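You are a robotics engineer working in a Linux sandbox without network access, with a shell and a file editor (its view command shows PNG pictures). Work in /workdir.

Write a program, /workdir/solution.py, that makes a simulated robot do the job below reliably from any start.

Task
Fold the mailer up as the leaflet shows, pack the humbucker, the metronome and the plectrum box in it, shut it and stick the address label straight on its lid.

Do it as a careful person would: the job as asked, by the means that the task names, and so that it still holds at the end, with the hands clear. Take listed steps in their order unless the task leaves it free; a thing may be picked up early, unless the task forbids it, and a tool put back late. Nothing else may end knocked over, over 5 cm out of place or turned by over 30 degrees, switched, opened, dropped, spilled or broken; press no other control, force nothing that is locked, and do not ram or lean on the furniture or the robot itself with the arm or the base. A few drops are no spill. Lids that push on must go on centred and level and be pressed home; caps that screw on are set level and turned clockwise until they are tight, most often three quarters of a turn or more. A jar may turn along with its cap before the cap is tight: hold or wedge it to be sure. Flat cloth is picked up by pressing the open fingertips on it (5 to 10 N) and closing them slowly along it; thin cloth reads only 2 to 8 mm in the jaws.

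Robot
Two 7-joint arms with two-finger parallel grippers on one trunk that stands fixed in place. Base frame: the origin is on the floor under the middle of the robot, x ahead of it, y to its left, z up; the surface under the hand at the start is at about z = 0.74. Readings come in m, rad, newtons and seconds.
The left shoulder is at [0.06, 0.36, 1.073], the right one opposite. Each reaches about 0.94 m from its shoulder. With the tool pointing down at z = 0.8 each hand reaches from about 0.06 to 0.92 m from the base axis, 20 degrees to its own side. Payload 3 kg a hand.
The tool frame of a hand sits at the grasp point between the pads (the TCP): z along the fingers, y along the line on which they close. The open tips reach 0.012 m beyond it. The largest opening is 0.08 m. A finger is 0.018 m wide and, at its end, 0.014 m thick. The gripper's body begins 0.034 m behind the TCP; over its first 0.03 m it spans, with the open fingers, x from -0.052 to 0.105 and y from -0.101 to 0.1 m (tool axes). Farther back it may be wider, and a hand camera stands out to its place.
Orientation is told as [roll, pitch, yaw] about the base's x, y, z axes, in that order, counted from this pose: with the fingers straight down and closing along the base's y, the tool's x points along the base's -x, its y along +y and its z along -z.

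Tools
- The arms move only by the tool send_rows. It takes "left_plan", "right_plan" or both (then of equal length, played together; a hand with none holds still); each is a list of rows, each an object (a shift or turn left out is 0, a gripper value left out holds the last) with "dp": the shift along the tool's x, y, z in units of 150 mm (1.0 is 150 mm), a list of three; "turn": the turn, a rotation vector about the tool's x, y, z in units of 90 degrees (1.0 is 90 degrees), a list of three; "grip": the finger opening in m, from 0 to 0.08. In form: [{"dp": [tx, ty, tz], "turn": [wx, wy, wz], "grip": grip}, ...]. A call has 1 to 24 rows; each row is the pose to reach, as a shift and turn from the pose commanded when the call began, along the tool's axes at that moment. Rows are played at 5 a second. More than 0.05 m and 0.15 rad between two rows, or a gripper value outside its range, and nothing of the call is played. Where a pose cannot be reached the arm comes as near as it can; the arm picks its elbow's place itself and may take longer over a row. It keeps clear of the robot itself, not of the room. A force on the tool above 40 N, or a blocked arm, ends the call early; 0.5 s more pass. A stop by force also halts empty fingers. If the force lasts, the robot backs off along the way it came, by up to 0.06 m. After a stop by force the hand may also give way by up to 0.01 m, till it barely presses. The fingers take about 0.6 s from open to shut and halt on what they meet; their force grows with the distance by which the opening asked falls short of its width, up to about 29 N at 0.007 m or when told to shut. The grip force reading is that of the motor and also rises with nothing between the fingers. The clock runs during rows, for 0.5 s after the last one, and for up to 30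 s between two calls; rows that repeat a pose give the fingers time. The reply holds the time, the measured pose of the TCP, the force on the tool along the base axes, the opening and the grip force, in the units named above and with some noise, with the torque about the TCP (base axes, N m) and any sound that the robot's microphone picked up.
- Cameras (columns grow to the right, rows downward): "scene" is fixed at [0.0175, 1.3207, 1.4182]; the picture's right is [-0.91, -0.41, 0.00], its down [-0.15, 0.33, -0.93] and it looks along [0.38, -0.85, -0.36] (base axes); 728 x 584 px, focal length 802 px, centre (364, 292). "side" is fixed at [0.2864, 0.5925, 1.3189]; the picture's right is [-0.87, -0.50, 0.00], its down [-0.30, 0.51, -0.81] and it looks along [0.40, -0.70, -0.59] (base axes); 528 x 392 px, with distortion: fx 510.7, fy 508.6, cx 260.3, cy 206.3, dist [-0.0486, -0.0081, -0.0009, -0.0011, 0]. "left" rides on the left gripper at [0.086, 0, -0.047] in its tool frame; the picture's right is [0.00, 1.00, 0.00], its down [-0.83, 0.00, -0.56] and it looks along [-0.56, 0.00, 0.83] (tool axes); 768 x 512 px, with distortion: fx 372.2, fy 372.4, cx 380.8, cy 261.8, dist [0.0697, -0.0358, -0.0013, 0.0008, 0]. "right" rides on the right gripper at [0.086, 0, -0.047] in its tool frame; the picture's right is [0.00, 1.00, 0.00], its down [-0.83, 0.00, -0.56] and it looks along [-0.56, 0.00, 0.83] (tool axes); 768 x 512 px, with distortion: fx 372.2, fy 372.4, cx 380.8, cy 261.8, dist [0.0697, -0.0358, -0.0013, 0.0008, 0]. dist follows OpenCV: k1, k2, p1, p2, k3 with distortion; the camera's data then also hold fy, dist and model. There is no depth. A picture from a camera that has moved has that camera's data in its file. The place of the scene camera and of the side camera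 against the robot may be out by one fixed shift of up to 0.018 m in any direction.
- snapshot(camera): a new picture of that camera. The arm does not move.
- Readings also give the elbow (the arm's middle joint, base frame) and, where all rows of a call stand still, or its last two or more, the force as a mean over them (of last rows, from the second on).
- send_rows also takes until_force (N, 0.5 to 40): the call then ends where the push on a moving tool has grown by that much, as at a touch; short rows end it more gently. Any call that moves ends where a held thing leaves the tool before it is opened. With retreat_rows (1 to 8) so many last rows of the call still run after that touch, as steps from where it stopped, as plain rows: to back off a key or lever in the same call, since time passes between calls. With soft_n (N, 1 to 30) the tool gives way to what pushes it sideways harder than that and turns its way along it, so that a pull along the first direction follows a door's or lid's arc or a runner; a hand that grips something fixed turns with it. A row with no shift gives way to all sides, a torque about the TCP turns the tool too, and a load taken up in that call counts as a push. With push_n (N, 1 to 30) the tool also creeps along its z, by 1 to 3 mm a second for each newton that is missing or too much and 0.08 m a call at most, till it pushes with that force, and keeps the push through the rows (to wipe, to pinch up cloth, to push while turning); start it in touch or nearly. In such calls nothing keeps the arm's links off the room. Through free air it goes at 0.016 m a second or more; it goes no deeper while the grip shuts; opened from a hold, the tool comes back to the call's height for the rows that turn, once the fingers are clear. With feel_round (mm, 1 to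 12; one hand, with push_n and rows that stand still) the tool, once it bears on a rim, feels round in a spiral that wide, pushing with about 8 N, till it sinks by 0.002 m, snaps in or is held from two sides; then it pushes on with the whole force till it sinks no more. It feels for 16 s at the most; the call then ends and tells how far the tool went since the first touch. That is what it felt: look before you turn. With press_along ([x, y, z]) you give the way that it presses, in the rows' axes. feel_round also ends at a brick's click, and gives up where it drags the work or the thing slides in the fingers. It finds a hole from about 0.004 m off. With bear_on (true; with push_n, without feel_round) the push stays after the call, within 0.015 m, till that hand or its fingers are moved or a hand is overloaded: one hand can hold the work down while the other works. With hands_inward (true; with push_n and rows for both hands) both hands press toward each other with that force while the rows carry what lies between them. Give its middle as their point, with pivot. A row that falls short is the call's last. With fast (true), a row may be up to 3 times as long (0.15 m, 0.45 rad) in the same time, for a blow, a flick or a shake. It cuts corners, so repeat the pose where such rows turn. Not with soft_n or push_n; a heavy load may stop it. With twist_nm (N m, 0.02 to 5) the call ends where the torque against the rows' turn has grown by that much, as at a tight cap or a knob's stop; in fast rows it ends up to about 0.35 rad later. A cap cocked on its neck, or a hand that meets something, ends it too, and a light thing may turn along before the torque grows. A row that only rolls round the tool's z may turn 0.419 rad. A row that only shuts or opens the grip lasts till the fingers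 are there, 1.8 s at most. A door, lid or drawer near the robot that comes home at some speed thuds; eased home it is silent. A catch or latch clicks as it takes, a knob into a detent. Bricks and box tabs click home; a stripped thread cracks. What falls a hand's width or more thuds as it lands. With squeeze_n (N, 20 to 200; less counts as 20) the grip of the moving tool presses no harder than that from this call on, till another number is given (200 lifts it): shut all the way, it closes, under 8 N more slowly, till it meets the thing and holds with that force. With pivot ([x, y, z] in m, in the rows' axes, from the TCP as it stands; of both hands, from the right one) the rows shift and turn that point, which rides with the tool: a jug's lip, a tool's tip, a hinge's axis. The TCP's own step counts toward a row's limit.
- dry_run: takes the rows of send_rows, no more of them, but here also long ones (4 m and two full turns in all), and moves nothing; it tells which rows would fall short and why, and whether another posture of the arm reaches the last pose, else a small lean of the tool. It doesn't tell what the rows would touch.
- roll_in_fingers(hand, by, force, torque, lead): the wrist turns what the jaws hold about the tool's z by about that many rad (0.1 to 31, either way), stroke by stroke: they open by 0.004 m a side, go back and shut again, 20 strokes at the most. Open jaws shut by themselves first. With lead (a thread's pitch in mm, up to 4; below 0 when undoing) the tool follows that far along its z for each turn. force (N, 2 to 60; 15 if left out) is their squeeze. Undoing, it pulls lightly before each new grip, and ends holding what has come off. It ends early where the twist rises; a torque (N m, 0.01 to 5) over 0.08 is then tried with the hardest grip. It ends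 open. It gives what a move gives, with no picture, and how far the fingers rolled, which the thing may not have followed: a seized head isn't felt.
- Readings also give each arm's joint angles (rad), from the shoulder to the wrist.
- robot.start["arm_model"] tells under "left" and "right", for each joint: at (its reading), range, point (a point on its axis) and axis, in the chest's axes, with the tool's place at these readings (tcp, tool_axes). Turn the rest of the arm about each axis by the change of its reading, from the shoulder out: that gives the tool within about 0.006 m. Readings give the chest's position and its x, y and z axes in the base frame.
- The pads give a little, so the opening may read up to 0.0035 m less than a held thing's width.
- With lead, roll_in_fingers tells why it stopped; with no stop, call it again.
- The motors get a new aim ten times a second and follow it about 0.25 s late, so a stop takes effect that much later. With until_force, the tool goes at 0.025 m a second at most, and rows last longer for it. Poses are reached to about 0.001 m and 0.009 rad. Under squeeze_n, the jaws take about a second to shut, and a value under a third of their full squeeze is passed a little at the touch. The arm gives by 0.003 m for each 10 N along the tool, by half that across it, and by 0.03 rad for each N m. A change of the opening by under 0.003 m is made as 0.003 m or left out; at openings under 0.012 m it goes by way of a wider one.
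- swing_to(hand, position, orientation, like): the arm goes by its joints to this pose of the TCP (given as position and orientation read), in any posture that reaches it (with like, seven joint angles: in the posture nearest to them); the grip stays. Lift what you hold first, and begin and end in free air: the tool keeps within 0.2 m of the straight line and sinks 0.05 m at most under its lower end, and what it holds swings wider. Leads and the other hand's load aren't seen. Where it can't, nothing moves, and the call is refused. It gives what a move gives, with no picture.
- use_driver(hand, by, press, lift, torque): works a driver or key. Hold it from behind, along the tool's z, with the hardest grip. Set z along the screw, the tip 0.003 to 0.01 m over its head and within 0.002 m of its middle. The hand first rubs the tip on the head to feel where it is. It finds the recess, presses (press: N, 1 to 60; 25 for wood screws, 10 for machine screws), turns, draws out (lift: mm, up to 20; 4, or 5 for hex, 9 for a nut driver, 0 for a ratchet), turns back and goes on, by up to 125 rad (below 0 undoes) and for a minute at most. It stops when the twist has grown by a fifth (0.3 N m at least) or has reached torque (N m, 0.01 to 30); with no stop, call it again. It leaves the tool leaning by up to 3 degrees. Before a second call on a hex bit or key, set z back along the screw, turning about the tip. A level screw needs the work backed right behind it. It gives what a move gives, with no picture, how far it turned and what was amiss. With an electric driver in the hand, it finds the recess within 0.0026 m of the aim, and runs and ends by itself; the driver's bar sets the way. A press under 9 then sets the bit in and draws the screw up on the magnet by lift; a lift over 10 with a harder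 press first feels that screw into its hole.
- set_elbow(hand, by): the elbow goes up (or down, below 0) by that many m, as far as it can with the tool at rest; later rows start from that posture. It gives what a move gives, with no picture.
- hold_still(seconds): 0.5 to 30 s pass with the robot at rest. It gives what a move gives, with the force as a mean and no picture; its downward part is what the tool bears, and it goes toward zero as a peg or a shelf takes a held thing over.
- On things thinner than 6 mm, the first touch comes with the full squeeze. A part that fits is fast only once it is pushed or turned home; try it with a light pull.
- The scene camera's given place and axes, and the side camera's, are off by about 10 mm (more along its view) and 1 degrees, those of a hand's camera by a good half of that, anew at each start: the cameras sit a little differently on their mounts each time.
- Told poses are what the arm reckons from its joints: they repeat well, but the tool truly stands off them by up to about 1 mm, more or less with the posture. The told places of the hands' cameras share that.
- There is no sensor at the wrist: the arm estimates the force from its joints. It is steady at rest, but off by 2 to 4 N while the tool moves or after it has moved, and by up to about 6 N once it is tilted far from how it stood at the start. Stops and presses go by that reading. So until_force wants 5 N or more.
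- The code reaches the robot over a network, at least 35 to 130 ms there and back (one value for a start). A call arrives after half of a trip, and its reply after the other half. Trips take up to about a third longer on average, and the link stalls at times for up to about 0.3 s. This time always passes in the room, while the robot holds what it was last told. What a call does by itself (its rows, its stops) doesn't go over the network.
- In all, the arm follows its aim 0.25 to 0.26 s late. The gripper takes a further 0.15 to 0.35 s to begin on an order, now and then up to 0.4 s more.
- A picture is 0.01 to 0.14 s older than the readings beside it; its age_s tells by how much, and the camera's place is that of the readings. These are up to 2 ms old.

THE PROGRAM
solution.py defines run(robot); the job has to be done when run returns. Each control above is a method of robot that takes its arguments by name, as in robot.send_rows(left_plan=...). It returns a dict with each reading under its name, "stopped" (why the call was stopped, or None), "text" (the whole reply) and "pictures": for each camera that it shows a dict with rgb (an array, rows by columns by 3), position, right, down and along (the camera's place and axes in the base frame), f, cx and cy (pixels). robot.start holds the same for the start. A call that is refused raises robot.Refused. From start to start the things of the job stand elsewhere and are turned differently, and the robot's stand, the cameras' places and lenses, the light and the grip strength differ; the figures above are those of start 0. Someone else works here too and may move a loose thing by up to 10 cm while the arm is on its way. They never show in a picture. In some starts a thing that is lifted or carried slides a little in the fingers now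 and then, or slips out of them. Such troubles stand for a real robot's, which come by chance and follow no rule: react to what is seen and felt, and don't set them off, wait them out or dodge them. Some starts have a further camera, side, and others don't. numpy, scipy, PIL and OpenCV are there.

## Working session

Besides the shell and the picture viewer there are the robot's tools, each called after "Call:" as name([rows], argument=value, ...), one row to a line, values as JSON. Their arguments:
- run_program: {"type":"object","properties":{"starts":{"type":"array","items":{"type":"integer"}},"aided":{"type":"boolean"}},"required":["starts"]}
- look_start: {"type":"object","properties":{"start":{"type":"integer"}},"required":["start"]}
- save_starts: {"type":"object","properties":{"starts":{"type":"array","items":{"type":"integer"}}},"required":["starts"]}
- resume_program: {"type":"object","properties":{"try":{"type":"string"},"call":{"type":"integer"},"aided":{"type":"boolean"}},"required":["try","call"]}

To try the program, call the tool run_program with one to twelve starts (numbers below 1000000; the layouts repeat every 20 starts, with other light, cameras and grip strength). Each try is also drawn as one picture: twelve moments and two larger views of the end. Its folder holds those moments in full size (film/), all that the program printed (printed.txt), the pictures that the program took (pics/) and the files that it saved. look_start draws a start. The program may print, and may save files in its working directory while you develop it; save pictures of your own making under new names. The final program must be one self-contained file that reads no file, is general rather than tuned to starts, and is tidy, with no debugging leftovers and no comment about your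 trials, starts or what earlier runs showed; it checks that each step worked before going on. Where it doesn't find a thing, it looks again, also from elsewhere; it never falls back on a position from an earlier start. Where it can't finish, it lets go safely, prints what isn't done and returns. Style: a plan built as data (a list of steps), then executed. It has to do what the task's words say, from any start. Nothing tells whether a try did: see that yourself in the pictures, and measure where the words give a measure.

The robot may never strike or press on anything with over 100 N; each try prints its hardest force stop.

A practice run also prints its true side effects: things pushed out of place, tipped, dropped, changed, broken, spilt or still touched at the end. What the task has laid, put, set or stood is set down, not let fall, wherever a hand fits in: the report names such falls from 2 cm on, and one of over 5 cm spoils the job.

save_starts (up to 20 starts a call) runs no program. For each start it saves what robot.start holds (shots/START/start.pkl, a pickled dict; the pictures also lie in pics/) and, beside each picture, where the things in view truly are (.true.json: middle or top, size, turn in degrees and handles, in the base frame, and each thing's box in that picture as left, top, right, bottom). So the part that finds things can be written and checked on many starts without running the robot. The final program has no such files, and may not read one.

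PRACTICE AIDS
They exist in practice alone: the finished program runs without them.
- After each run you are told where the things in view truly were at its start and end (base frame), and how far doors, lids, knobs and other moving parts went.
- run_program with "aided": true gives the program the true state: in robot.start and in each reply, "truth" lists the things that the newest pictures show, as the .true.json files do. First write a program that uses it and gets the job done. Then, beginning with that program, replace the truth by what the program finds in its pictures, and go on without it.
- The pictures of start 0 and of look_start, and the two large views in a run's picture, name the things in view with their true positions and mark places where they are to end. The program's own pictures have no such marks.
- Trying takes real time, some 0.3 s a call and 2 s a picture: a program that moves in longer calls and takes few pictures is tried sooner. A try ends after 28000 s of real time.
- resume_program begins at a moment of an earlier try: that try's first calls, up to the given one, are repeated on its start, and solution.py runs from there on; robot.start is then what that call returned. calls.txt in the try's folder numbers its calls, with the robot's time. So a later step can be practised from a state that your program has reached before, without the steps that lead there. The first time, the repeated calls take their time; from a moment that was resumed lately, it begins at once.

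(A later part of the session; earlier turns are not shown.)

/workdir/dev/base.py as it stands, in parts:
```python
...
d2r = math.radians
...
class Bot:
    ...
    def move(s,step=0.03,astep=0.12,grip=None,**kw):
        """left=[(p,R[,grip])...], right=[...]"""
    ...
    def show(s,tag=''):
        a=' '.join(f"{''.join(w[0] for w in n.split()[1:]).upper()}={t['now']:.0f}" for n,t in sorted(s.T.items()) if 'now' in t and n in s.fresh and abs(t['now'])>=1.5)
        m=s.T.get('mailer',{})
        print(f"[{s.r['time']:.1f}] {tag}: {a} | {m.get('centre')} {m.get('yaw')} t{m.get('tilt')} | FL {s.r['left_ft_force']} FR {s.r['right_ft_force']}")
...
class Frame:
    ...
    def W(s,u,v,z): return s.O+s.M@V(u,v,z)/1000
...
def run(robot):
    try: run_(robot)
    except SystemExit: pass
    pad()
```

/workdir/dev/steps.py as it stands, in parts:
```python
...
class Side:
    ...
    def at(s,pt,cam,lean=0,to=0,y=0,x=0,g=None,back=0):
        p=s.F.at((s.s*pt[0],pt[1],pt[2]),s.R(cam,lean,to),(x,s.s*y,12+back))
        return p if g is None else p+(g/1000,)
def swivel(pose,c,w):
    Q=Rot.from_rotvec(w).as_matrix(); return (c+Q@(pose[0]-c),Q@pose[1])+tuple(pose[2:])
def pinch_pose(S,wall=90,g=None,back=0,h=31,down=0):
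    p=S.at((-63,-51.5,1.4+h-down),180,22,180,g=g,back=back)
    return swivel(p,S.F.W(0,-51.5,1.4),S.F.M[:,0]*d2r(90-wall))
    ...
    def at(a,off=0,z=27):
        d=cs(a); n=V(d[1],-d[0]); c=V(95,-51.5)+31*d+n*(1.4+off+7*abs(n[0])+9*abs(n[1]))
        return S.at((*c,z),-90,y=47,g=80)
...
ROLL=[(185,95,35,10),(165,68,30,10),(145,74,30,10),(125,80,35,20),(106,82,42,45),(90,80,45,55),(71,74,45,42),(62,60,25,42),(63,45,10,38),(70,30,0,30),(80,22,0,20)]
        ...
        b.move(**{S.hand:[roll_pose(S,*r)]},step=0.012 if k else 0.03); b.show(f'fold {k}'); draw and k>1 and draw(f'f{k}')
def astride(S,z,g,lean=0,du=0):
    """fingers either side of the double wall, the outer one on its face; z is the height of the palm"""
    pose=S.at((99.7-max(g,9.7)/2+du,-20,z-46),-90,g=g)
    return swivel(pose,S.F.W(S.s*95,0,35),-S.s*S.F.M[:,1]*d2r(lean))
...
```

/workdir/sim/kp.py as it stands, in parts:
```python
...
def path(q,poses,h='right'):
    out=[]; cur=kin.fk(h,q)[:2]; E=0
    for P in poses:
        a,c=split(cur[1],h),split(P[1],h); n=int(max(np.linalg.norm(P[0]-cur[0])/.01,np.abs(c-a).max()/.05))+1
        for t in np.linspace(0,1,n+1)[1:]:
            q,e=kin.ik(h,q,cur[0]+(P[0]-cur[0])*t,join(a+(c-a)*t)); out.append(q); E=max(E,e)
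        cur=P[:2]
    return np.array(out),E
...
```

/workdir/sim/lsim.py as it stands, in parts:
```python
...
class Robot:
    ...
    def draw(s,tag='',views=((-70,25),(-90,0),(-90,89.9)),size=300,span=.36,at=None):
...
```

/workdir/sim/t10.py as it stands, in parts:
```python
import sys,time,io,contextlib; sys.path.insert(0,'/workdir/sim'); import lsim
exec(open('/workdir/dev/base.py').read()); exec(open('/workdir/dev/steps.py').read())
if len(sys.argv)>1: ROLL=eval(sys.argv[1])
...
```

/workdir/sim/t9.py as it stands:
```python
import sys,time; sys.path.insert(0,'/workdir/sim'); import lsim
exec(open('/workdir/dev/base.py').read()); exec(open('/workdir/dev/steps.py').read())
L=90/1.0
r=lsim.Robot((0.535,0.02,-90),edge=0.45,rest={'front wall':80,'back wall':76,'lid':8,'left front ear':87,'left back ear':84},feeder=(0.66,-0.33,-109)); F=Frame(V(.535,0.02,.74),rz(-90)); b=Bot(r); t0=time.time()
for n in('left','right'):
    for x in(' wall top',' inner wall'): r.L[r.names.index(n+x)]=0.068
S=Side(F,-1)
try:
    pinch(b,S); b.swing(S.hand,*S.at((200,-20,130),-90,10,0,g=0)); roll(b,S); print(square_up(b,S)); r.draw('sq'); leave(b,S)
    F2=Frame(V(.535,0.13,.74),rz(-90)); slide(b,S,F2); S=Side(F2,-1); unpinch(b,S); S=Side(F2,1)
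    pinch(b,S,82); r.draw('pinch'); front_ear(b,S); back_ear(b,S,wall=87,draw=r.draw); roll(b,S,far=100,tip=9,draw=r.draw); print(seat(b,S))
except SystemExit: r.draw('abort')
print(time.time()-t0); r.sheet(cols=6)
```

View /workdir/v/a.png

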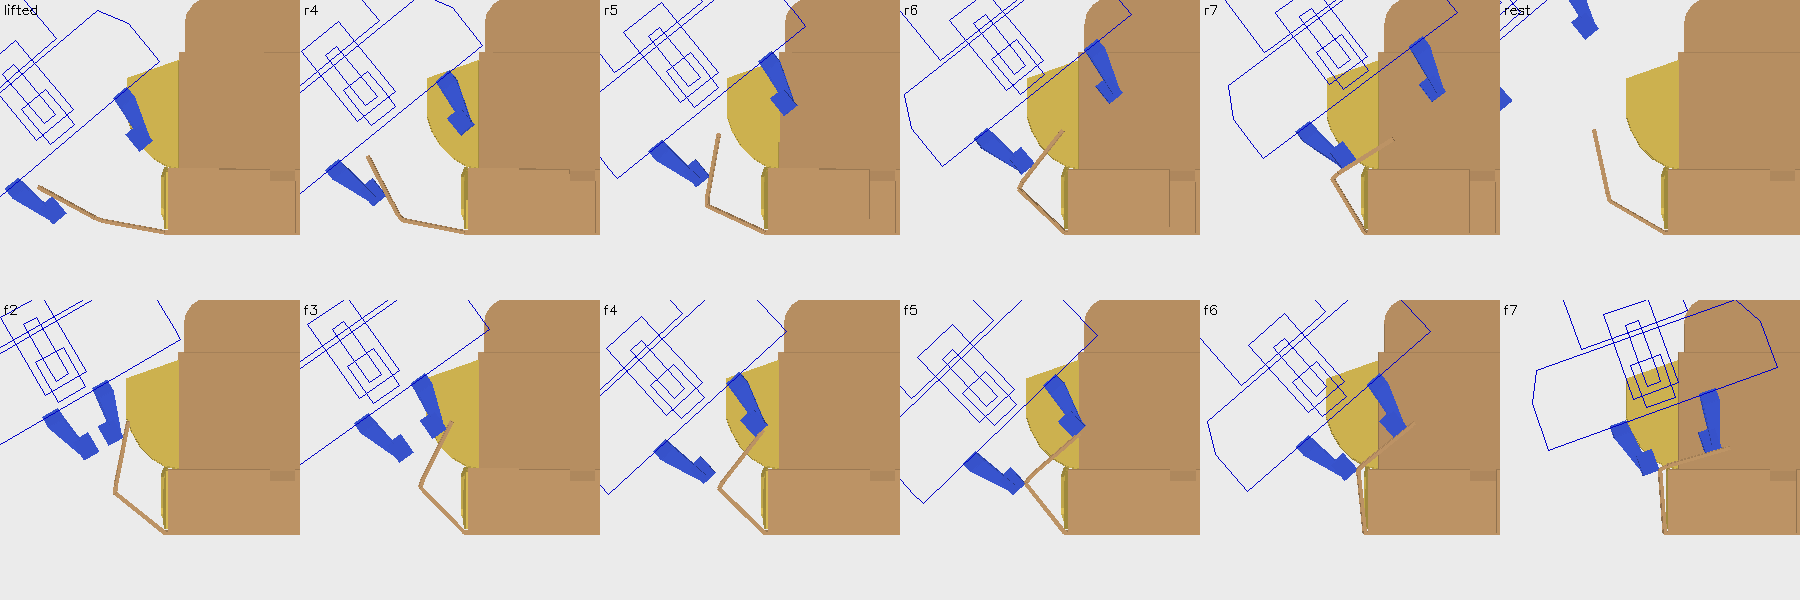

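```bash
cd /workdir; python - <<'E'
s=open('dev/steps.py').read()
a=s.index('RAISE=['); e=s.index('def astride(')
new='''ROLL=[(219,10,25,0),(205,22,25,0),(192,37,25,0),(175,53,25,0),(150,68,25,0),(129,77,27,0),(108,81,35,10),(92,80,45,55),(71,74,45,42),(62,60,25,42),(63,45,10,38),(70,30,0,30),(80,22,0,20)]
def roll_pose(S,u,z,lean,g,du=0,dz=0):
    """u, z: the pad's edge of the inner fingertip"""
    return S.at((u+du,-20,z+dz),-90,lean,0,y=g/2,g=g)
def roll(b,S,draw=None,far=212,tip=6,wall=85):
    F=S.F; held=pinch_pose(S); pivot=F.W(-S.s*far,0,0); path=[roll_pose(S,*r) for r in ROLL]
    tipped=swivel(pinch_pose(S,wall),pivot,-S.s*F.M[:,1]*d2r(tip))
    b.move(**{S.other:[tipped],S.hand:[roll_pose(S,*ROLL[0],25,80)]}); b.show('tipped')
    b.move(**{S.hand:[roll_pose(S,*ROLL[0],25)]}); draw and draw('under')
    b.move(**{S.other:[tipped,held,pinch_pose(S,down=5)],S.hand:[path[0],path[1],path[1]]},step=0.008); b.show('lifted'); draw and draw('lifted')
    for k in range(2,len(path)):
        b.move(**{S.hand:[path[k]]},step=0.012); b.show(f'fold {k}'); draw and draw(f'f{k}')
'''
s=s[:a]+new+s[e:]
open('dev/steps.py','w').write(s)
E
T="(92,80,45,55),(71,74,45,42),(62,60,25,42),(63,45,10,38),(70,30,0,30),(80,22,0,20)]"
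python sim/t10.py "[(222,19,30,0),(213,27,35,0),(197,45,45,0),(176,62,48,0),(153,76,48,0),(130,84,48,0),(108,85,48,20),$T"; echo;  python sim/t10.py "[(222,19,30,0),(210,24,33,0),(195,40,42,0),(174,56,48,0),(152,70,52,0),(130,80,52,10),(108,84,50,45),$T"
```

```text
50 75 0.7 0/0/0:84 0/0/0:84 0/0/0:84 0/0/0:84 0/0/0:84 0/0/0:84 0/0/0:84 0/0/0:84 0/0/0:84 0/0/0:84 0/0/0:84 0/0/0:84 0/0/0:84
56 75 0.55 0/0/0:84 0/0/0:84 0/0/0:84 0/0/0:84 0/0/0:84 0/0/0:84 0/0/0:84 0/0/0:84 0/0/0:84 0/0/0:84 0/0/0:84 0/0/0:84 0/0/0:84
56 75 1 0/0/0:84 0/0/0:84 0/0/0:84 0/0/0:84 0/0/0:84 0/0/0:84 0/0/0:84 0/0/0:84 0/0/0:84 0/0/0:84 0/0/0:84 0/0/0:84 0/0/0:84
64 75 0.55 0/0/0:84 0/0/0:84 0/0/0:84 0/0/0:84 0/0/0:84 0/0/0:84 0/0/0:84 0/0/0:84 0/0/0:84 0/0/0:84 0/0/0:84 0/0/0:84 0/0/0:84
64 75 1 0/0/0:84 0/0/0:84 0/0/0:84 0/0/0:84 0/0/0:84 0/0/0:84 0/0/0:84 0/0/0:84 0/0/0:84 0/0/0:84 0/0/0:84 0/0/0:84 0/0/0:84
80 75 0.7 0/0/0:84 0/0/0:84 0/0/0:84 0/0/0:84 0/0/0:84 0/0/0:84 0/0/0:84 0/0/0:84 0/0/0:84 0/0/0:84 0/0/0:84 0/0/0:84 0/0/0:84
56 87 0.8 ABORT
70 87 0.8 ABORT

50 75 0.7 1/17/14:84 3/33/18:84 4/49/18:84 4/63/19:84 4/75/21:84 0/79/32:84 0/89/33:84 3/112/33:84 1/110/34:84 0/108/37:84 0/107/48:84 0/75/84:80(13) 0/62/98:79(27)
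56 75 0.55 1/16/13:84 0/8/4:84 0/12/5:84 0/12/5:84 0/12/5:84 0/12/5:84 0/12/5:84 0/12/5:84 0/12/5:84 0/12/5:84 0/12/5:84 0/12/5:84 0/12/5:84
56 75 1 1/16/14:84 3/34/16:84 5/51/17:84 6/64/17:84 6/77/18:84 0/80/31:84 0/86/36:84 6/110/35:84 4/108/35:84 0/105/40:84 0/98/58:84 0/71/89:80(13) 0/60/101:79(27)
64 75 0.55 2/15/13:84 0/8/3:84 0/13/4:84 0/13/4:84 0/13/4:84 0/13/4:84 0/13/4:84 0/13/4:84 0/13/4:84 0/13/4:84 0/13/4:84 0/13/4:84 0/13/4:84
64 75 1 2/15/13:84 3/35/15:84 7/52/15:84 9/64/16:84 9/77/16:84 0/80/30:84 0/87/35:84 8/110/34:84 5/108/35:84 0/108/37:84 0/99/56:84 0/76/83:80(14) 0/68/93:79(27)
80 75 0.7 4/13/12:84 4/34/14:84 8/51/15:84 11/63/15:84 12/76/16:84 2/82/25:84 1/93/26:84 8/116/27:84 6/114/27:84 1/116/29:84 0/113/41:84 0/91/68:82(17) 0/84/76:81(31)
56 87 0.8 ABORT
70 87 0.8 3/15/13:84 3/35/14:84 7/52/14:84 9/64/14:84 9/77/15:84 0/81/28:84 0/90/32:84 7/112/31:86 5/111/32:84 0/111/34:84 0/106/48:86 0/109/55:90 0/112/59:92
```

```bash
cd /workdir; cat > sim/t12.py <<'E'
import sys,math,subprocess,numpy as np
def path(rho,hc,leans,tail):
    out=[]
    for th,r,h,l in zip((19,26,36,48,60,72,84),rho,hc,leans):
        a,k=math.radians(th),math.radians(l); T=np.array([98.3+r*math.cos(a),1.4+r*math.sin(a)])
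        P=T-h*np.array([math.sin(k),math.cos(k)])+14*np.array([math.cos(k),-math.sin(k)]); out.append((round(P[0]),round(P[1]),l,0))
    return out+tail
tail=[(100,84,45,35),(88,80,45,55),(71,74,45,42),(62,60,25,42),(63,45,10,38),(70,30,0,30),(80,22,0,20)]
for rho,hc,leans in(((112,108,105,104,104,104,104),(15,)*7,(28,33,40,45,45,45,45)),((112,107,103,102,102,102,102),(20,)*7,(25,30,38,45,48,48,48))):
    p=path(rho,hc,leans,tail); print(p); sys.stdout.flush(); subprocess.run(['python','sim/t10.py',str(p)])
E
python sim/t12.py
```

```text
[(210, 18, 28, 0), (199, 29, 33, 0), (184, 43, 40, 0), (167, 58, 45, 0), (150, 71, 45, 0), (130, 80, 45, 0), (108, 84, 45, 0), (100, 84, 45, 35), (88, 80, 45, 55), (71, 74, 45, 42), (62, 60, 25, 42), (63, 45, 10, 38), (70, 30, 0, 30), (80, 22, 0, 20)]
50 75 0.7 4/30/13:84 10/41/13:84 20/48/13:84 15/65/14:84 17/73/14:84 10/43/5:84 9/37/4:84 0/48/7:84 0/63/13:84(12) 7/66/12:84 9/38/4:84 9/37/4:84 9/37/4:84 9/37/4:84
56 75 0.55 6/27/13:84 11/38/13:84 22/44/13:84 36/45/12:84 48/47/13:84 43/68/14:84 24/85/15:84 16/104/15:84 30/120/4:103(23) 31/115/9:105(17) 30/117/7:102(24) 12/120/32:93 3/120/37:90(13) 9/113/59:93
56 75 1 4/30/13:84 9/41/13:84 20/48/13:84 35/47/12:84 50/46/11:84 62/47/12:84 52/65/14:84 55/73/14:84 87/53/8:88 89/67/21:97 87/65/51:92 88/61/82:90(6) 88/58/104:89 89/57/116:90(9)
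64 75 0.55 7/25/12:84 13/35/13:84 24/41/13:84 39/41/12:84 53/40/11:84 67/40/11:84 56/60/13:84 57/71/13:84 87/53/8:88 88/68/21:94 87/65/51:91 88/61/82:89 88/59/103:89 89/57/116:90
64 75 1 5/28/13:84 10/40/13:84 21/46/13:84 36/45/12:84 50/44/11:84 65/42/11:84 56/60/14:84 59/68/13:84 87/52/9:88 90/65/21:98 90/64/50:99 88/60/82:90(7) 88/58/104:89 89/57/116:90(10)
80 75 0.7 8/23/13:84 13/34/13:84 26/38/13:84 40/37/12:84 55/35/11:84 71/33/10:84 64/48/13:84 68/56/13:84 87/52/9:88 90/64/21:98 90/64/50:98 88/60/82:89 88/58/104:89 89/57/116:90
56 87 0.8 ABORT
70 87 0.8 7/26/13:84 12/37/13:84 23/43/13:84 37/42/12:84 52/41/11:84 67/39/10:86 60/55/13:85 62/64/13:85 87/52/9:89 90/72/13:89 90/93/16:90 88/95/44:89 89/95/65:89 88/82/89:89(17)
[(208, 14, 25, 0), (197, 24, 30, 0), (180, 38, 38, 0), (162, 53, 45, 0), (144, 66, 48, 0), (124, 75, 48, 0), (103, 79, 48, 0), (100, 84, 45, 35), (88, 80, 45, 55), (71, 74, 45, 42), (62, 60, 25, 42), (63, 45, 10, 38), (70, 30, 0, 30), (80, 22, 0, 20)]
50 75 0.7 3/33/13:84 9/45/13:84 21/52/13:84 35/54/13:84 29/74/14:84 30/86/15:84 15/86/21:84 9/98/25:84 17/118/24:92 16/114/25:89 13/117/25:88(6) 10/118/36:90 9/115/49:94 8/112/59:92
56 75 0.55 4/31/13:84 10/42/13:84 23/49/13:84 38/48/12:84 51/50/12:84 58/58/13:84 49/67/14:84 38/96/4:84(11) 61/85/4:84(36) 64/98/0:91(30) ABORT
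56 75 1 2/34/13:84 7/46/13:84 20/54/13:84 36/52/12:84 53/49/11:84 64/51/12:84 57/59/14:84 57/70/14:84 87/53/9:88 89/66/21:96 87/65/51:92 88/60/83:90(7) 88/58/104:89 89/57/117:90(9)
64 75 0.55 5/30/13:84 11/40/13:84 24/47/12:84 41/45/11:84 57/43/11:84 69/44/11:84 62/52/13:84 61/66/13:84 87/53/9:88 88/68/21:94 87/65/51:91 87/61/83:89 88/58/104:89 89/57/116:90
64 75 1 2/33/13:84 8/45/13:84 20/53/13:84 37/51/12:84 53/48/11:84 68/46/10:84 62/53/13:84 62/65/13:84 87/52/9:88 90/65/21:98 90/64/50:99 88/60/83:90(6) 88/57/104:89(8) 89/57/117:90(10)
80 75 0.7 6/28/13:84 12/39/13:84 25/45/13:84 41/43/11:84 58/39/10:84 74/36/9:84 68/44/12:84 69/54/13:84 87/52/9:88 90/64/21:98 90/64/50:98 87/60/82:89 88/58/104:89 89/57/116:90(8)
56 87 0.8 3/33/13:84 9/44/13:84 21/52/13:84 37/50/12:84 52/49/11:84 63/52/12:85 56/60/14:84 55/72/14:84 87/53/8:89 88/74/13:89 88/94/17:89 88/95/45:89 89/95/66:89 88/83/88:89(14)
70 87 0.8 4/31/13:84 10/42/13:84 22/49/13:84 39/47/12:84 55/44/11:84 70/42/10:86 64/50/13:85 65/61/13:85 87/52/9:89 90/72/13:89 90/93/16:90 88/95/44:89 89/95/66:89 88/82/89:89(20)
```

```bash
cd /workdir; T="(71,74,45,42),(62,60,25,42),(63,45,10,38),(70,30,0,30),(80,22,0,20)]"
python sim/t10.py "[(209,16,26,0),(198,27,32,0),(182,41,39,0),(165,56,45,0),(147,69,48,10),(130,77,50,45),(116,76,50,60),(100,74,50,55),(84,74,47,48),$T"; echo;  python sim/t10.py "[(209,16,26,0),(198,27,32,0),(182,41,39,0),(165,56,45,0),(147,69,50,10),(131,79,55,40),(117,80,55,56),(102,78,55,50),(85,76,50,45),$T"
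```

```text
50 75 0.7 4/31/13:84 9/42/13:84 21/49/13:84 33/52/13:84 25/70/15:84 18/43/6:84 23/107/5:84(10) 39/102/5:84(22) 58/89/5:84(36) 62/101/0:92(31) ABORT
56 75 0.55 6/29/13:84 11/40/13:84 23/46/13:84 38/45/12:84 44/52/13:84 43/67/13:84 41/82/14:84 64/73/12:84 87/56/7:88 87/69/20:94 87/65/51:91 88/61/82:89 88/59/103:89 89/58/116:90
56 75 1 4/31/13:84 9/44/13:84 21/49/13:84 37/48/12:84 46/50/13:84 49/59/13:84 58/65/13:84 71/65/11:84 87/54/9:88 89/66/21:97 87/65/51:92 88/60/83:90(6) 88/58/104:89 89/57/117:90(9)
64 75 0.55 7/27/13:84 12/38/13:84 24/43/12:84 40/41/11:84 49/44/13:84 52/55/13:84 60/62/13:84 71/64/11:84 87/54/9:88 88/68/21:94 87/65/51:91 87/60/83:89 88/58/104:89 89/57/117:90
64 75 1 4/30/13:84 9/43/13:84 21/48/13:84 37/46/12:84 49/46/12:84 53/54/13:84 61/61/13:84 75/60/11:84 87/53/9:88 90/65/21:99 90/64/51:99 88/60/83:90(7) 88/57/105:89 89/57/117:90(10)
80 75 0.7 8/24/13:84 13/36/13:84 26/40/12:84 42/38/11:84 54/37/11:84 57/47/13:84 66/52/12:84 80/51/10:86 90/48/9:93 91/63/22:99 90/64/50:98 88/60/82:89 88/58/104:89 89/57/116:90(8)
56 87 0.8 5/30/13:84 10/42/13:84 22/48/13:84 38/46/12:84 45/50/13:84 48/61/13:84 57/67/13:84 65/71/13:85 87/55/8:89 88/75/13:89 88/94/17:89 88/95/45:89 89/95/66:89 88/83/88:89(14)
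70 87 0.8 6/28/13:84 11/39/13:84 23/45/13:84 39/43/12:84 51/43/12:84 54/52/13:84 63/58/12:85 76/58/10:87 87/52/9:89 90/71/13:90 90/93/16:90 89/95/44:89 89/95/65:89(6) 88/82/89:89(20)

50 75 0.7 4/31/13:84 9/42/13:84 21/49/13:84 33/52/13:84 27/67/14:84 15/66/12:84 23/103/5:84(9) 36/119/-1:101(20) 49/113/-1:110(29) 50/113/-1:111(32) 51/112/-1:108(33) ABORT
56 75 0.55 6/29/13:84 11/40/13:84 23/46/13:84 38/45/12:84 43/51/13:84 37/68/14:84 43/76/9:84(13) 62/69/5:84(28) 83/52/7:87 86/70/20:91 85/66/52:88 87/61/83:88 88/59/103:89 89/57/116:90
56 75 1 4/31/13:84 9/44/13:84 21/49/13:84 37/47/12:84 45/48/12:84 47/58/13:84 54/65/13:84 69/63/12:84 87/53/9:88 89/65/22:97 87/64/51:92 88/60/83:90(7) 88/57/105:89 89/57/117:90(9)
64 75 0.55 7/27/13:84 12/38/13:84 24/43/12:84 41/40/11:84 49/42/12:84 50/53/13:84 57/61/13:84 69/63/12:84 87/53/9:88 88/67/22:94 87/65/51:91 88/60/83:89 88/58/104:89 89/57/117:90
64 75 1 4/30/13:84 9/43/13:84 21/48/13:84 38/45/12:84 48/44/11:84 50/53/13:84 57/60/13:84 69/63/12:84 87/53/9:88 90/64/22:98 90/63/51:99 88/60/83:90(6) 88/57/105:89 89/56/117:90(10)
80 75 0.7 8/24/13:84 13/36/13:84 26/40/12:84 42/37/11:84 54/35/10:84 56/44/13:84(44) 63/51/12:84 75/54/12:84 87/51/11:88 90/63/23:99 90/64/50:98 88/60/83:89 88/57/104:89 ABORT
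56 87 0.8 5/30/13:84 10/42/13:84 22/48/13:84 38/45/11:84 45/48/13:84 46/60/13:84 52/67/13:84 69/63/12:86 87/53/9:89 89/73/13:89 88/94/17:89 88/95/45:89 89/95/66:89(6) 88/83/88:89(22)
70 87 0.8 6/28/13:84 11/39/13:84 23/45/13:84 40/42/11:84 50/41/11:84 52/50/13:84 59/57/13:84 71/60/12:86 87/52/10:89 90/72/13:89 90/93/16:90 88/95/44:89 89/95/65:89(6) 88/82/89:89(13)
```

```bash
cd /workdir; python - <<'E'
import re
s=open('dev/steps.py').read()
s=re.sub(r"ROLL=\[.*\]\n","ROLL=[(209,16,26,0),(198,27,32,0),(182,41,39,0),(165,56,45,0),(147,69,48,10),(130,77,50,45),(116,76,50,60),(100,74,50,55),(84,74,47,48),(71,74,45,42),(62,60,25,42),(63,45,10,38),(70,30,0,30),(80,22,0,20)]\n",s,1)
open('dev/steps.py','w').write(s)
s=open('sim/t9.py').read()
s=s.replace("r.L[r.names.index(n+x)]=0.068","pass").replace("draw=r.draw); print(seat","); print(seat").replace("tip=9,)","tip=9)")
open('sim/t9.py','w').write(s)
E
python sim/t9.py 2>&1 | grep -v "cmd err" | cut -c1-200
```

```text
[4.6] pinched: BW=75 FW=79 LBE=84 LFE=87 L=8 | [0.535, 0.0198, 0.7418] -89.9 t0 | FL [0.0, 0.0, 0.0] FR [0.1, 0.0, -0.2]
[5.4] upright: BW=75 FW=90 LBE=84 LFE=87 L=8 | [0.535, 0.02, 0.7415] -89.9 t0 | FL [0.0, 0.0, 0.0] FR [-0.9, -1.5, 17.0]
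[8.9] tipped: BW=75 FW=79 LBE=84 LFE=87 L=8 ROW=2 | [0.5351, 0.0189, 0.7581] -90.1 t7 | FL [0.0, 0.0, 0.0] FR [0.1, -0.1, -0.1]
[11.6] lifted: BW=75 FW=90 LBE=84 LFE=87 LIW=13 LOW=5 LWT=29 L=8 | [0.535, 0.0191, 0.7415] -90.0 t0 | FL [-0.7, 2.5, 0.6] FR [1.8, -3.1, 12.9]
[12.3] fold 2: BW=75 FW=90 LBE=84 LFE=87 LIW=13 LOW=10 LWT=41 L=8 | [0.5351, 0.019, 0.7415] -90.1 t0 | FL [-0.8, 2.0, -0.1] FR [-1.0, -3.4, 14.5]
[12.9] fold 3: BW=75 FW=90 LBE=84 LFE=87 LIW=13 LOW=22 LWT=47 L=8 | [0.5351, 0.019, 0.7416] -90.1 t0 | FL [-0.7, 1.7, -0.3] FR [-1.0, -3.2, 14.3]
[13.6] fold 4: BW=75 FW=90 LBE=84 LFE=87 LIW=12 LOW=38 LWT=45 L=8 | [0.5351, 0.0191, 0.7416] -90.1 t0 | FL [0.9, 1.6, -0.2] FR [-1.0, -3.3, 13.1]
[14.0] fold 5: BW=75 FW=90 LBE=84 LFE=87 LIW=12 LOW=49 LWT=46 L=8 | [0.5351, 0.0191, 0.7416] -90.1 t0 | FL [-0.6, 1.5, 0.3] FR [-1.0, -2.9, 13.1]
[14.5] fold 6: BW=75 FW=90 LBE=84 LFE=87 LIW=13 LOW=52 LWT=55 L=8 | [0.535, 0.0191, 0.7415] -90.1 t0 | FL [1.1, 1.5, 0.7] FR [-1.1, -3.2, 12.1]
[15.1] fold 7: BW=75 FW=90 LBE=84 LFE=87 LIW=13 LOW=61 LWT=61 L=8 | [0.535, 0.0192, 0.7415] -90.0 t0 | FL [-0.8, 1.9, 1.3] FR [-1.0, -2.4, 13.5]
[15.8] fold 8: BW=75 FW=90 LBE=84 LFE=88 LIW=11 LOW=74 LWT=61 L=8 | [0.5349, 0.0192, 0.7415] -90.0 t0 | FL [-1.1, 1.7, 0.9] FR [-1.1, -2.3, 14.0]
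[16.4] fold 9: BW=75 FW=90 LBE=88 LFE=89 LIW=9 LOW=87 LWT=54 L=8 | [0.535, 0.0192, 0.7415] -90.0 t0 | FL [-0.9, 2.3, 0.5] FR [-1.0, -2.0, 12.3]
[17.3] fold 10: BW=76 FW=90 LBE=97 LFE=89 LIW=21 LOW=90 LWT=65 L=8 | [0.5349, 0.0193, 0.7415] -90.0 t0 | FL [1.5, 1.5, 2.4] FR [-0.8, -2.6, 8.9]
[18.1] fold 11: BW=76 FW=90 LBE=92 LFE=89 LIW=49 LOW=87 LWT=66 L=8 | [0.5349, 0.0193, 0.7415] -90.0 t0 | FL [-1.1, 1.3, 3.5] FR [-1.0, -2.1, 11.7]
   ?? t=18.8 {'apart': 0.194}
[18.8] fold 12: BW=76 FW=90 LBE=90 LFE=89 LIW=81 LOW=88 LWT=62 L=8 | [0.5349, 0.0191, 0.7415] -90.0 t0 | FL [-0.6, 1.5, 5.2] FR [-1.1, -2.6, 11.3]
   ?? t=19.2 {'apart': 0.199}
[19.2] fold 13: BW=76 FW=90 LBE=89 LFE=89 LIW=102 LOW=88 LWT=60 L=8 | [0.5349, 0.0189, 0.7415] -90.0 t0 | FL [-0.2, -2.5, 4.0] FR [-2.0, -3.5, 11.4]
   ?? t=20.1 {'apart': 0.2}
[20.1] astride (63, 16): BW=77 FW=90 LBE=89 LFE=89 LIW=110 LOW=89 LWT=59 L=8 | [0.5348, 0.019, 0.7415] -90.0 t0 | FL [1.4, -2.0, 2.4] FR [0.6, -2.1, 9.0]
   !! t=21.1 {('left wall top', 'left:body'): np.float64(7.0)}
   ?? t=21.1 {'apart': 0.2}
[21.1] astride (56, 16): BW=77 FW=90 LBE=89 LFE=89 LIW=110 LOW=89 LWT=61 L=8 | [0.5347, 0.0191, 0.7415] -89.9 t0 | FL [-2.6, -1.7, 10.1] FR [-2.0, -3.0, 12.0]
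   !! t=21.6 {('left wall top', 'left:body'): np.float64(3.6)}
   ?? t=21.6 {'apart': 0.201}
   !! t=22.2 {('left wall top', 'left:body'): np.float64(3.5)}
   ?? t=22.2 {'apart': 0.201}
   !! t=23.4 {('left wall top', 'left:body'): np.float64(3.2)}
   ?? t=23.4 {'apart': 0.197}
   !! t=25.1 {('left wall top', 'left:body'): np.float64(3.0)}
   !! t=25.6 {('left wall top', 'left:body'): np.float64(2.8)}
   !! t=26.1 {('left wall top', 'left:body'): np.float64(2.8)}
   !! t=30.9 {('left wall top', 'left:body'): np.float64(2.7)}
[30.9] behind: BW=81 FW=88 LBE=89 LFE=89 LIW=102 LOW=89 LWT=69 L=8 | [0.5347, 0.0192, 0.7415] -89.9 t0 | FL [-0.0, -0.9, 5.9] FR [0.0, 0.0, 0.0]
   !! t=32.8 {('left wall top', 'left:body'): np.float64(4.5), ('left:box', 'lid'): np.float64(2.9)}
[32.8] pushed: BW=90 FW=83 LBE=89 LFE=89 LIW=98 LOW=89 LWT=74 L=11 | [0.5318, 0.0184, 0.7423] -91.6 t1 | FL [-0.6, -0.9, 4.7] FR [1.3, -0.5, 0.2]
   !! t=33.6 {('left wall top', 'left:body'): np.float64(23.2), ('left:box', 'lid'): np.float64(3.0), ('left:wrist', 'tuck flap'): np.float64(0.3)}
[33.6] astride (56, 0): BW=90 FW=83 LBE=89 LFE=89 LIW=109 LOW=89 LWT=72 L=11 | [0.5318, 0.0181, 0.7416] -91.4 t0 | FL [-0.7, -1.7, 3.2] FR [1.2, 0.1, 0.3]
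   !! t=34.5 {('left:box', 'lid'): np.float64(1.0), ('left wall top', 'left:body'): np.float64(6.5)}
[34.5] astride (52, 0): BW=90 FW=83 LBE=89 LFE=89 LIW=107 LOW=89 LWT=74 L=11 | [0.5318, 0.0182, 0.7415] -91.4 t0 | FL [-2.4, -4.1, 16.5] FR [1.1, -0.5, -0.2]
   !! t=38.9 {('left:box', 'lid'): np.float64(1.0), ('left wall top', 'left:body'): np.float64(6.0)}
   >> ['heard: click']
[38.9] lid free: BW=85 FW=85 LBE=90 LFE=90 LIW=91 LOW=90 LWT=91 L=8 | [0.5335, 0.02, 0.7415] -90.5 t0 | FL [-0.4, 0.4, 10.2] FR [0.0, 0.0, 0.0]
   !! t=40.6 {('left wall top', 'left:body'): np.float64(5.5)}
   !! t=41.1 {('left wall top', 'left:body'): np.float64(5.4)}
   !! t=41.6 {('left wall top', 'left:body'): np.float64(5.4)}
   !! t=42.6 {('left wall top', 'left:body'): np.float64(5.4)}
   ?? t=42.6 {'apart': 0.201}
   !! t=43.2 {('left wall top', 'left:body'): np.float64(7.5)}
   ?? t=43.2 {'apart': 0.201}
[43.2] pinched: BW=85 FW=85 LBE=90 LFE=90 LIW=91 LOW=90 LWT=91 L=8 | [0.5337, 0.0199, 0.7418] -90.4 t0 | FL [-0.5, 0.4, 10.1] FR [0.8, 0.8, -1.0]
   !! t=44.0 {('left wall top', 'left:body'): np.float64(5.5), ('lid', 'right:body'): np.float64(0.7)}
   ?? t=44.0 {'apart': 0.199}
[44.0] upright: BW=85 FW=91 LBE=90 LFE=90 LIW=90 LOW=90 LWT=91 L=7 | [0.5348, 0.0202, 0.7415] -89.8 t0 | FL [-0.7, -0.1, 10.1] FR [-4.3, -2.5, 7.8]
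   !! t=44.7 {('lid', 'right:body'): np.float64(0.3), ('left wall top', 'left:body'): np.float64(8.0)}
   ?? t=44.7 {'apart': 0.202}
[44.7] astride (51, 12): BW=85 FW=91 LBE=90 LFE=90 LIW=90 LOW=90 LWT=90 L=7 | [0.5348, 0.0202, 0.7415] -89.8 t0 | FL [1.0, 1.5, 13.5] FR [2.2, -1.9, 6.6]
   !! t=45.3 {('lid', 'right:body'): np.float64(0.3), ('left wall top', 'left:body'): np.float64(7.5)}
   ?? t=45.3 {'apart': 0.203}
[45.3] astride (51, 0): BW=85 FW=91 LBE=89 LFE=89 LIW=91 LOW=90 LWT=91 L=7 | [0.5349, 0.0199, 0.7415] -89.7 t0 | FL [0.9, -0.9, 11.5] FR [1.7, -2.2, 5.7]
   !! t=46.0 {('lid', 'right:body'): np.float64(0.3), ('left wall top', 'left:body'): np.float64(9.1)}
   ?? t=46.0 {'apart': 0.202}
[46.0] astride (50, 12): BW=85 FW=91 LBE=90 LFE=90 LIW=90 LOW=90 LWT=90 L=7 | [0.5349, 0.02, 0.7415] -89.7 t0 | FL [-1.8, 1.5, 16.2] FR [-4.1, -3.4, 9.3]
False
   !! t=47.2 {('lid', 'right:body'): np.float64(0.3), ('left wall top', 'left:body'): np.float64(6.9)}
   ?? t=47.2 {'apart': 0.201}
   !! t=48.9 {('lid', 'right:body'): np.float64(0.3)}
   !! t=49.4 {('lid', 'right:body'): np.float64(0.2)}
   !! t=49.9 {('lid', 'right:body'): np.float64(0.3)}
[49.9] left it: BW=85 FW=91 LBE=89 LFE=89 LIW=90 LOW=90 LWT=90 L=7 | [0.536, 0.0202, 0.7415] -90.3 t0 | FL [0.0, 0.0, 0.0] FR [-2.6, 0.0, 5.2]
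   !! t=52.1 {('lid', 'right:body'): np.float64(2.4), ('left:body', 'tuck flap'): np.float64(7.8)}
[52.1] slid: BW=85 FW=89 LBE=89 LFE=89 LIW=90 LOW=90 LWT=90 L=10 | [0.5406, 0.1257, 0.7433] -94.4 t1 | FL [0.1, 4.9, 6.0] FR [6.0, -4.4, 3.9]
   !! t=52.6 {('left:body', 'tuck flap'): np.float64(7.9), ('lid', 'right:body'): np.float64(2.0)}
   !! t=53.2 {('left:body', 'tuck flap'): np.float64(8.2)}
   !! t=54.4 {('left:body', 'tuck flap'): np.float64(2.5)}
   !! t=56.1 {('left:body', 'tuck flap'): np.float64(2.5)}
   !! t=56.6 {('left:body', 'tuck flap'): np.float64(2.5)}
   !! t=57.1 {('left:body', 'tuck flap'): np.float64(2.5)}
   !! t=58.8 {('left:body', 'tuck flap'): np.float64(7.9)}
[61.3] pinched: BW=85 FW=85 LBE=89 LFE=89 LIW=90 LOW=90 LWT=90 L=8 | [0.5344, 0.1233, 0.7442] -90.0 t3 | FL [0.1, 0.0, -0.3] FR [0.0, 0.0, 0.0]
[62.2] upright: BW=85 FW=90 LBE=89 LFE=89 LIW=90 LOW=90 LWT=90 L=8 | [0.5347, 0.1228, 0.7415] -90.0 t0 | FL [-1.1, -3.8, 11.9] FR [0.0, 0.0, 0.0]
   !! t=67.2 {('left lid wing', 'left:body'): np.float64(1.5)}
   !! t=68.1 {('left lid wing', 'left:body'): np.float64(1.5)}
   !! t=68.7 {('left lid wing', 'left:body'): np.float64(0.8)}
[68.7] front ear top: BW=85 FW=91 LBE=89 LFE=89 LIW=90 LOW=90 LWT=90 L=6 RFE=2 | [0.5528, 0.139, 0.7415] -76.1 t0 | FL [6.0, 5.5, 10.6] FR [-3.5, -3.3, 1.6]
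   !! t=70.1 {('left lid wing', 'left:body'): np.float64(1.3)}
[70.1] front ear: BW=85 FW=89 LBE=90 LFE=89 LIW=90 LOW=89 LWT=90 L=8 RFE=2 | [0.5365, 0.1237, 0.7415] -89.1 t0 | FL [-1.4, 0.1, 7.5] FR [0.0, 0.0, 0.0]
   !! t=75.9 {('left:body', 'lid'): np.float64(0.3)}
[75.9] back ear 45: BW=85 FW=90 LBE=89 LFE=89 LIW=90 LOW=89 LWT=90 L=8 RBE=50 RFE=2 | [0.5331, 0.1224, 0.7417] -90.8 t0 | FL [-2.2, 1.3, 7.2] FR [1.0, -1.5, -0.9]
   !! t=78.1 {('right lid wing', 'right:box'): np.float64(7.2), ('left:body', 'lid'): np.float64(1.2)}
[78.1] back ear 100: BW=85 FW=90 LBE=89 LFE=89 LIW=90 LOW=90 LWT=90 L=9 RBE=97 RFE=2 RLW=31 | [0.5388, 0.1276, 0.7422] -86.7 t0 | FL [-4.0, 5.7, 5.3] FR [1.0, -6.8, 0.9]
   !! t=79.0 {('right lid wing', 'right:box'): np.float64(6.1), ('left:body', 'lid'): np.float64(0.2), ('right front ear', 'right:body'): np.float64(2.4)}
   ?? t=79.0 {'apart': 0.188}
[79.0] back ear 145: BW=84 FW=90 LBE=90 LFE=89 LIW=90 LOW=90 LWT=90 L=5 RBE=83 RLW=65 | [0.5463, 0.1343, 0.7415] -80.6 t0 | FL [-7.6, 5.2, 16.6] FR [-1.6, -7.6, 4.5]
   !! t=79.6 {('right front ear', 'right:body'): np.float64(2.8), ('right lid wing', 'right:box'): np.float64(5.4)}
[79.6] back ear top: BW=84 FW=91 LBE=90 LFE=89 LIW=90 LOW=90 LWT=90 L=4 RBE=55 RLW=66 | [0.5452, 0.1337, 0.7415] -81.1 t0 | FL [-5.0, 3.8, 11.5] FR [-2.1, -4.6, 3.7]
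   !! t=81.2 {('right lid wing', 'right:box'): np.float64(4.2)}
[81.2] back ear: BW=85 FW=90 LBE=89 LFE=89 LIW=90 LOW=90 LWT=90 L=8 RBE=55 RFE=2 RLW=37 | [0.5349, 0.1238, 0.7415] -89.8 t0 | FL [-1.7, 0.9, 4.8] FR [0.0, 0.0, 0.0]
[84.7] tipped: BW=85 FW=85 LBE=90 LFE=89 LIW=90 LOW=90 LWT=90 L=8 RBE=55 RFE=2 RLW=37 | [0.5345, 0.1256, 0.7613] -90.0 t9 | FL [0.0, 0.0, -0.5] FR [0.0, 0.0, 0.0]
[87.2] lifted: BW=85 FW=90 LBE=89 LFE=89 LIW=90 LOW=90 LWT=90 L=8 RBE=55 RIW=13 RLW=37 ROW=3 RWT=39 | [0.5353, 0.1226, 0.7434] -89.9 t1 | FL [-1.3, -1.8, 8.1] FR [-0.1, -0.9, -1.1]
[87.9] fold 2: BW=85 FW=90 LBE=90 LFE=89 LIW=90 LOW=90 LWT=90 L=8 RBE=55 RIW=12 RLW=37 ROW=3 RWT=55 | [0.535, 0.1228, 0.7451] -89.9 t2 | FL [-1.4, 0.6, 7.7] FR [0.1, -1.8, -1.2]
[88.5] fold 3: BW=85 FW=90 LBE=90 LFE=89 LIW=90 LOW=90 LWT=90 L=8 RBE=55 RIW=13 RLW=37 ROW=3 RWT=77 | [0.535, 0.1229, 0.7457] -89.8 t2 | FL [-1.0, 0.0, 7.9] FR [-0.0, -1.8, -1.2]
[89.2] fold 4: BW=85 FW=90 LBE=90 LFE=89 LIW=90 LOW=90 LWT=90 L=8 RBE=55 RIW=13 RLW=37 ROW=3 RWT=80 | [0.535, 0.1234, 0.7431] -89.8 t1 | FL [-1.0, -0.2, 5.9] FR [-0.0, -1.5, -0.4]
[89.6] fold 5: BW=85 FW=90 LBE=89 LFE=89 LIW=90 LOW=90 LWT=90 L=8 RBE=55 RFE=2 RIW=12 RLW=37 RWT=78 | [0.5349, 0.1239, 0.7415] -89.9 t0 | FL [-1.1, 0.3, 4.5] FR [-0.4, -2.2, 1.6]
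[90.1] fold 6: BW=85 FW=90 LBE=89 LFE=89 LIW=90 LOW=90 LWT=90 L=8 RBE=55 RFE=2 RIW=13 RLW=37 RWT=85 | [0.5349, 0.124, 0.7415] -89.9 t0 | FL [0.1, 1.8, 1.5] FR [1.4, -2.8, 2.4]
[90.7] fold 7: BW=85 FW=90 LBE=89 LFE=89 LIW=90 LOW=90 LWT=90 L=8 RBE=59 RIW=13 RLW=37 ROW=3 RWT=114 | [0.5351, 0.1246, 0.7414] -89.7 t0 | FL [-1.3, 1.9, 3.6] FR [0.2, -3.2, 0.1]
[91.4] fold 8: BW=85 FW=90 LBE=89 LFE=89 LIW=90 LOW=90 LWT=90 L=8 RBE=77 RIW=18 RLW=37 ROW=3 RWT=120 | [0.5352, 0.1258, 0.7414] -89.6 t0 | FL [-2.8, 4.3, 8.6] FR [-0.8, -5.2, 1.2]
   !! t=92.0 {('left:body', 'lid'): np.float64(0.1), ('right lid wing', 'right:box'): np.float64(2.3)}
[92.0] fold 9: BW=85 FW=90 LBE=89 LFE=89 LIW=90 LOW=90 LWT=90 L=6 RBE=83 RIW=22 RLW=51 ROW=3 RWT=120 | [0.536, 0.1279, 0.7415] -88.9 t0 | FL [2.8, 3.4, -0.3] FR [-1.5, -4.1, 0.8]
   !! t=92.9 {('right lid wing', 'right:box'): np.float64(4.1)}
[92.9] fold 10: BW=85 FW=90 LBE=89 LFE=89 LIW=90 LOW=90 LWT=90 L=4 RBE=82 RIW=26 RLW=88 RWT=119 | [0.5375, 0.1274, 0.7415] -87.7 t0 | FL [-1.6, 4.3, 1.8] FR [-0.5, -4.3, 2.0]
   !! t=93.7 {('right lid wing', 'right:box'): np.float64(4.5)}
[93.7] fold 11: BW=84 FW=90 LBE=89 LFE=89 LIW=90 LOW=90 LWT=90 L=9 RBE=82 RIW=28 RLW=115 RWT=118 | [0.5375, 0.1274, 0.7415] -87.5 t0 | FL [-4.5, 3.7, 8.6] FR [-1.1, -3.6, 5.5]
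   !! t=94.4 {('right lid wing', 'right:box'): np.float64(6.0)}
   ?? t=94.4 {'apart': 0.19}
[94.4] fold 12: BW=85 FW=90 LBE=89 LFE=89 LIW=90 LOW=90 LWT=90 L=8 RBE=86 RIW=43 RLW=127 RWT=111 | [0.5376, 0.1271, 0.7415] -87.5 t0 | FL [7.3, -1.8, 4.7] FR [-3.9, -0.4, 6.5]
   !! t=94.8 {('right lid wing', 'right:box'): np.float64(4.6)}
   ?? t=94.8 {'apart': 0.195}
[94.8] fold 13: BW=85 FW=90 LBE=89 LFE=89 LIW=90 LOW=90 LWT=90 L=8 RBE=90 RIW=52 RLW=120 RWT=112 | [0.5383, 0.1268, 0.7415] -87.4 t0 | FL [4.5, -3.0, -1.0] FR [-3.4, 0.3, 5.5]
   !! t=95.9 {('right lid wing', 'right:box'): np.float64(4.0)}
   ?? t=95.9 {'apart': 0.196}
[95.9] astride (62, 12): BW=85 FW=90 LBE=89 LFE=89 LIW=90 LOW=90 LWT=90 L=8 RBE=92 RIW=56 RLW=114 RWT=115 | [0.538, 0.1267, 0.7415] -87.5 t0 | FL [-1.2, 2.1, -1.4] FR [1.1, -2.4, 1.3]
   !! t=96.9 {('right lid wing', 'right:box'): np.float64(3.4), ('right lid wing', 'right:wrist'): np.float64(2.6)}
   ?? t=96.9 {'apart': 0.199}
[96.9] astride (55, 12): BW=85 FW=90 LBE=89 LFE=89 LIW=90 LOW=90 LWT=90 L=10 RBE=93 RIW=61 RLW=116 RWT=118 | [0.5374, 0.1265, 0.7415] -87.9 t0 | FL [-1.4, 2.4, -1.6] FR [1.3, -2.6, 1.8]
   !! t=97.8 {('right lid wing', 'right:box'): np.float64(3.5), ('right lid wing', 'right:wrist'): np.float64(0.9), ('front wall', 'right:body'): np.float64(7.1)}
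   ?? t=97.8 {'apart': 0.2}
[97.8] astride (51, 12): BW=85 FW=90 LBE=89 LFE=89 LIW=90 LOW=90 LWT=90 L=9 RBE=89 RIW=62 RLW=116 RWT=119 | [0.5373, 0.1265, 0.7415] -87.9 t0 | FL [-0.3, 1.8, 2.3] FR [-4.0, -2.1, 11.0]
   !! t=98.4 {('front wall', 'right:body'): np.float64(8.3), ('right lid wing', 'right:box'): np.float64(3.1), ('right lid wing', 'right:wrist'): np.float64(1.3)}
   ?? t=98.4 {'apart': 0.201}
[98.4] astride (51, 0): BW=85 FW=90 LBE=89 LFE=89 LIW=90 LOW=90 LWT=90 L=8 RBE=89 RIW=64 RLW=115 RWT=116 | [0.5373, 0.1265, 0.7415] -88.0 t0 | FL [-0.7, 1.3, 1.9] FR [-2.5, -0.1, 10.9]
   !! t=99.1 {('front wall', 'right:body'): np.float64(7.5), ('right lid wing', 'right:box'): np.float64(3.4), ('right lid wing', 'right:wrist'): np.float64(0.8)}
   ?? t=99.1 {'apart': 0.2}
[99.1] astride (51, 12): BW=85 FW=90 LBE=89 LFE=89 LIW=90 LOW=90 LWT=90 L=8 RBE=89 RIW=63 RLW=115 RWT=118 | [0.5372, 0.1265, 0.7415] -88.0 t0 | FL [-0.2, 1.6, 2.2] FR [-4.3, -3.3, 10.1]
False
20.527469635009766<stdin>:3: DeprecationWarning: 'count' is passed as positional argument
```

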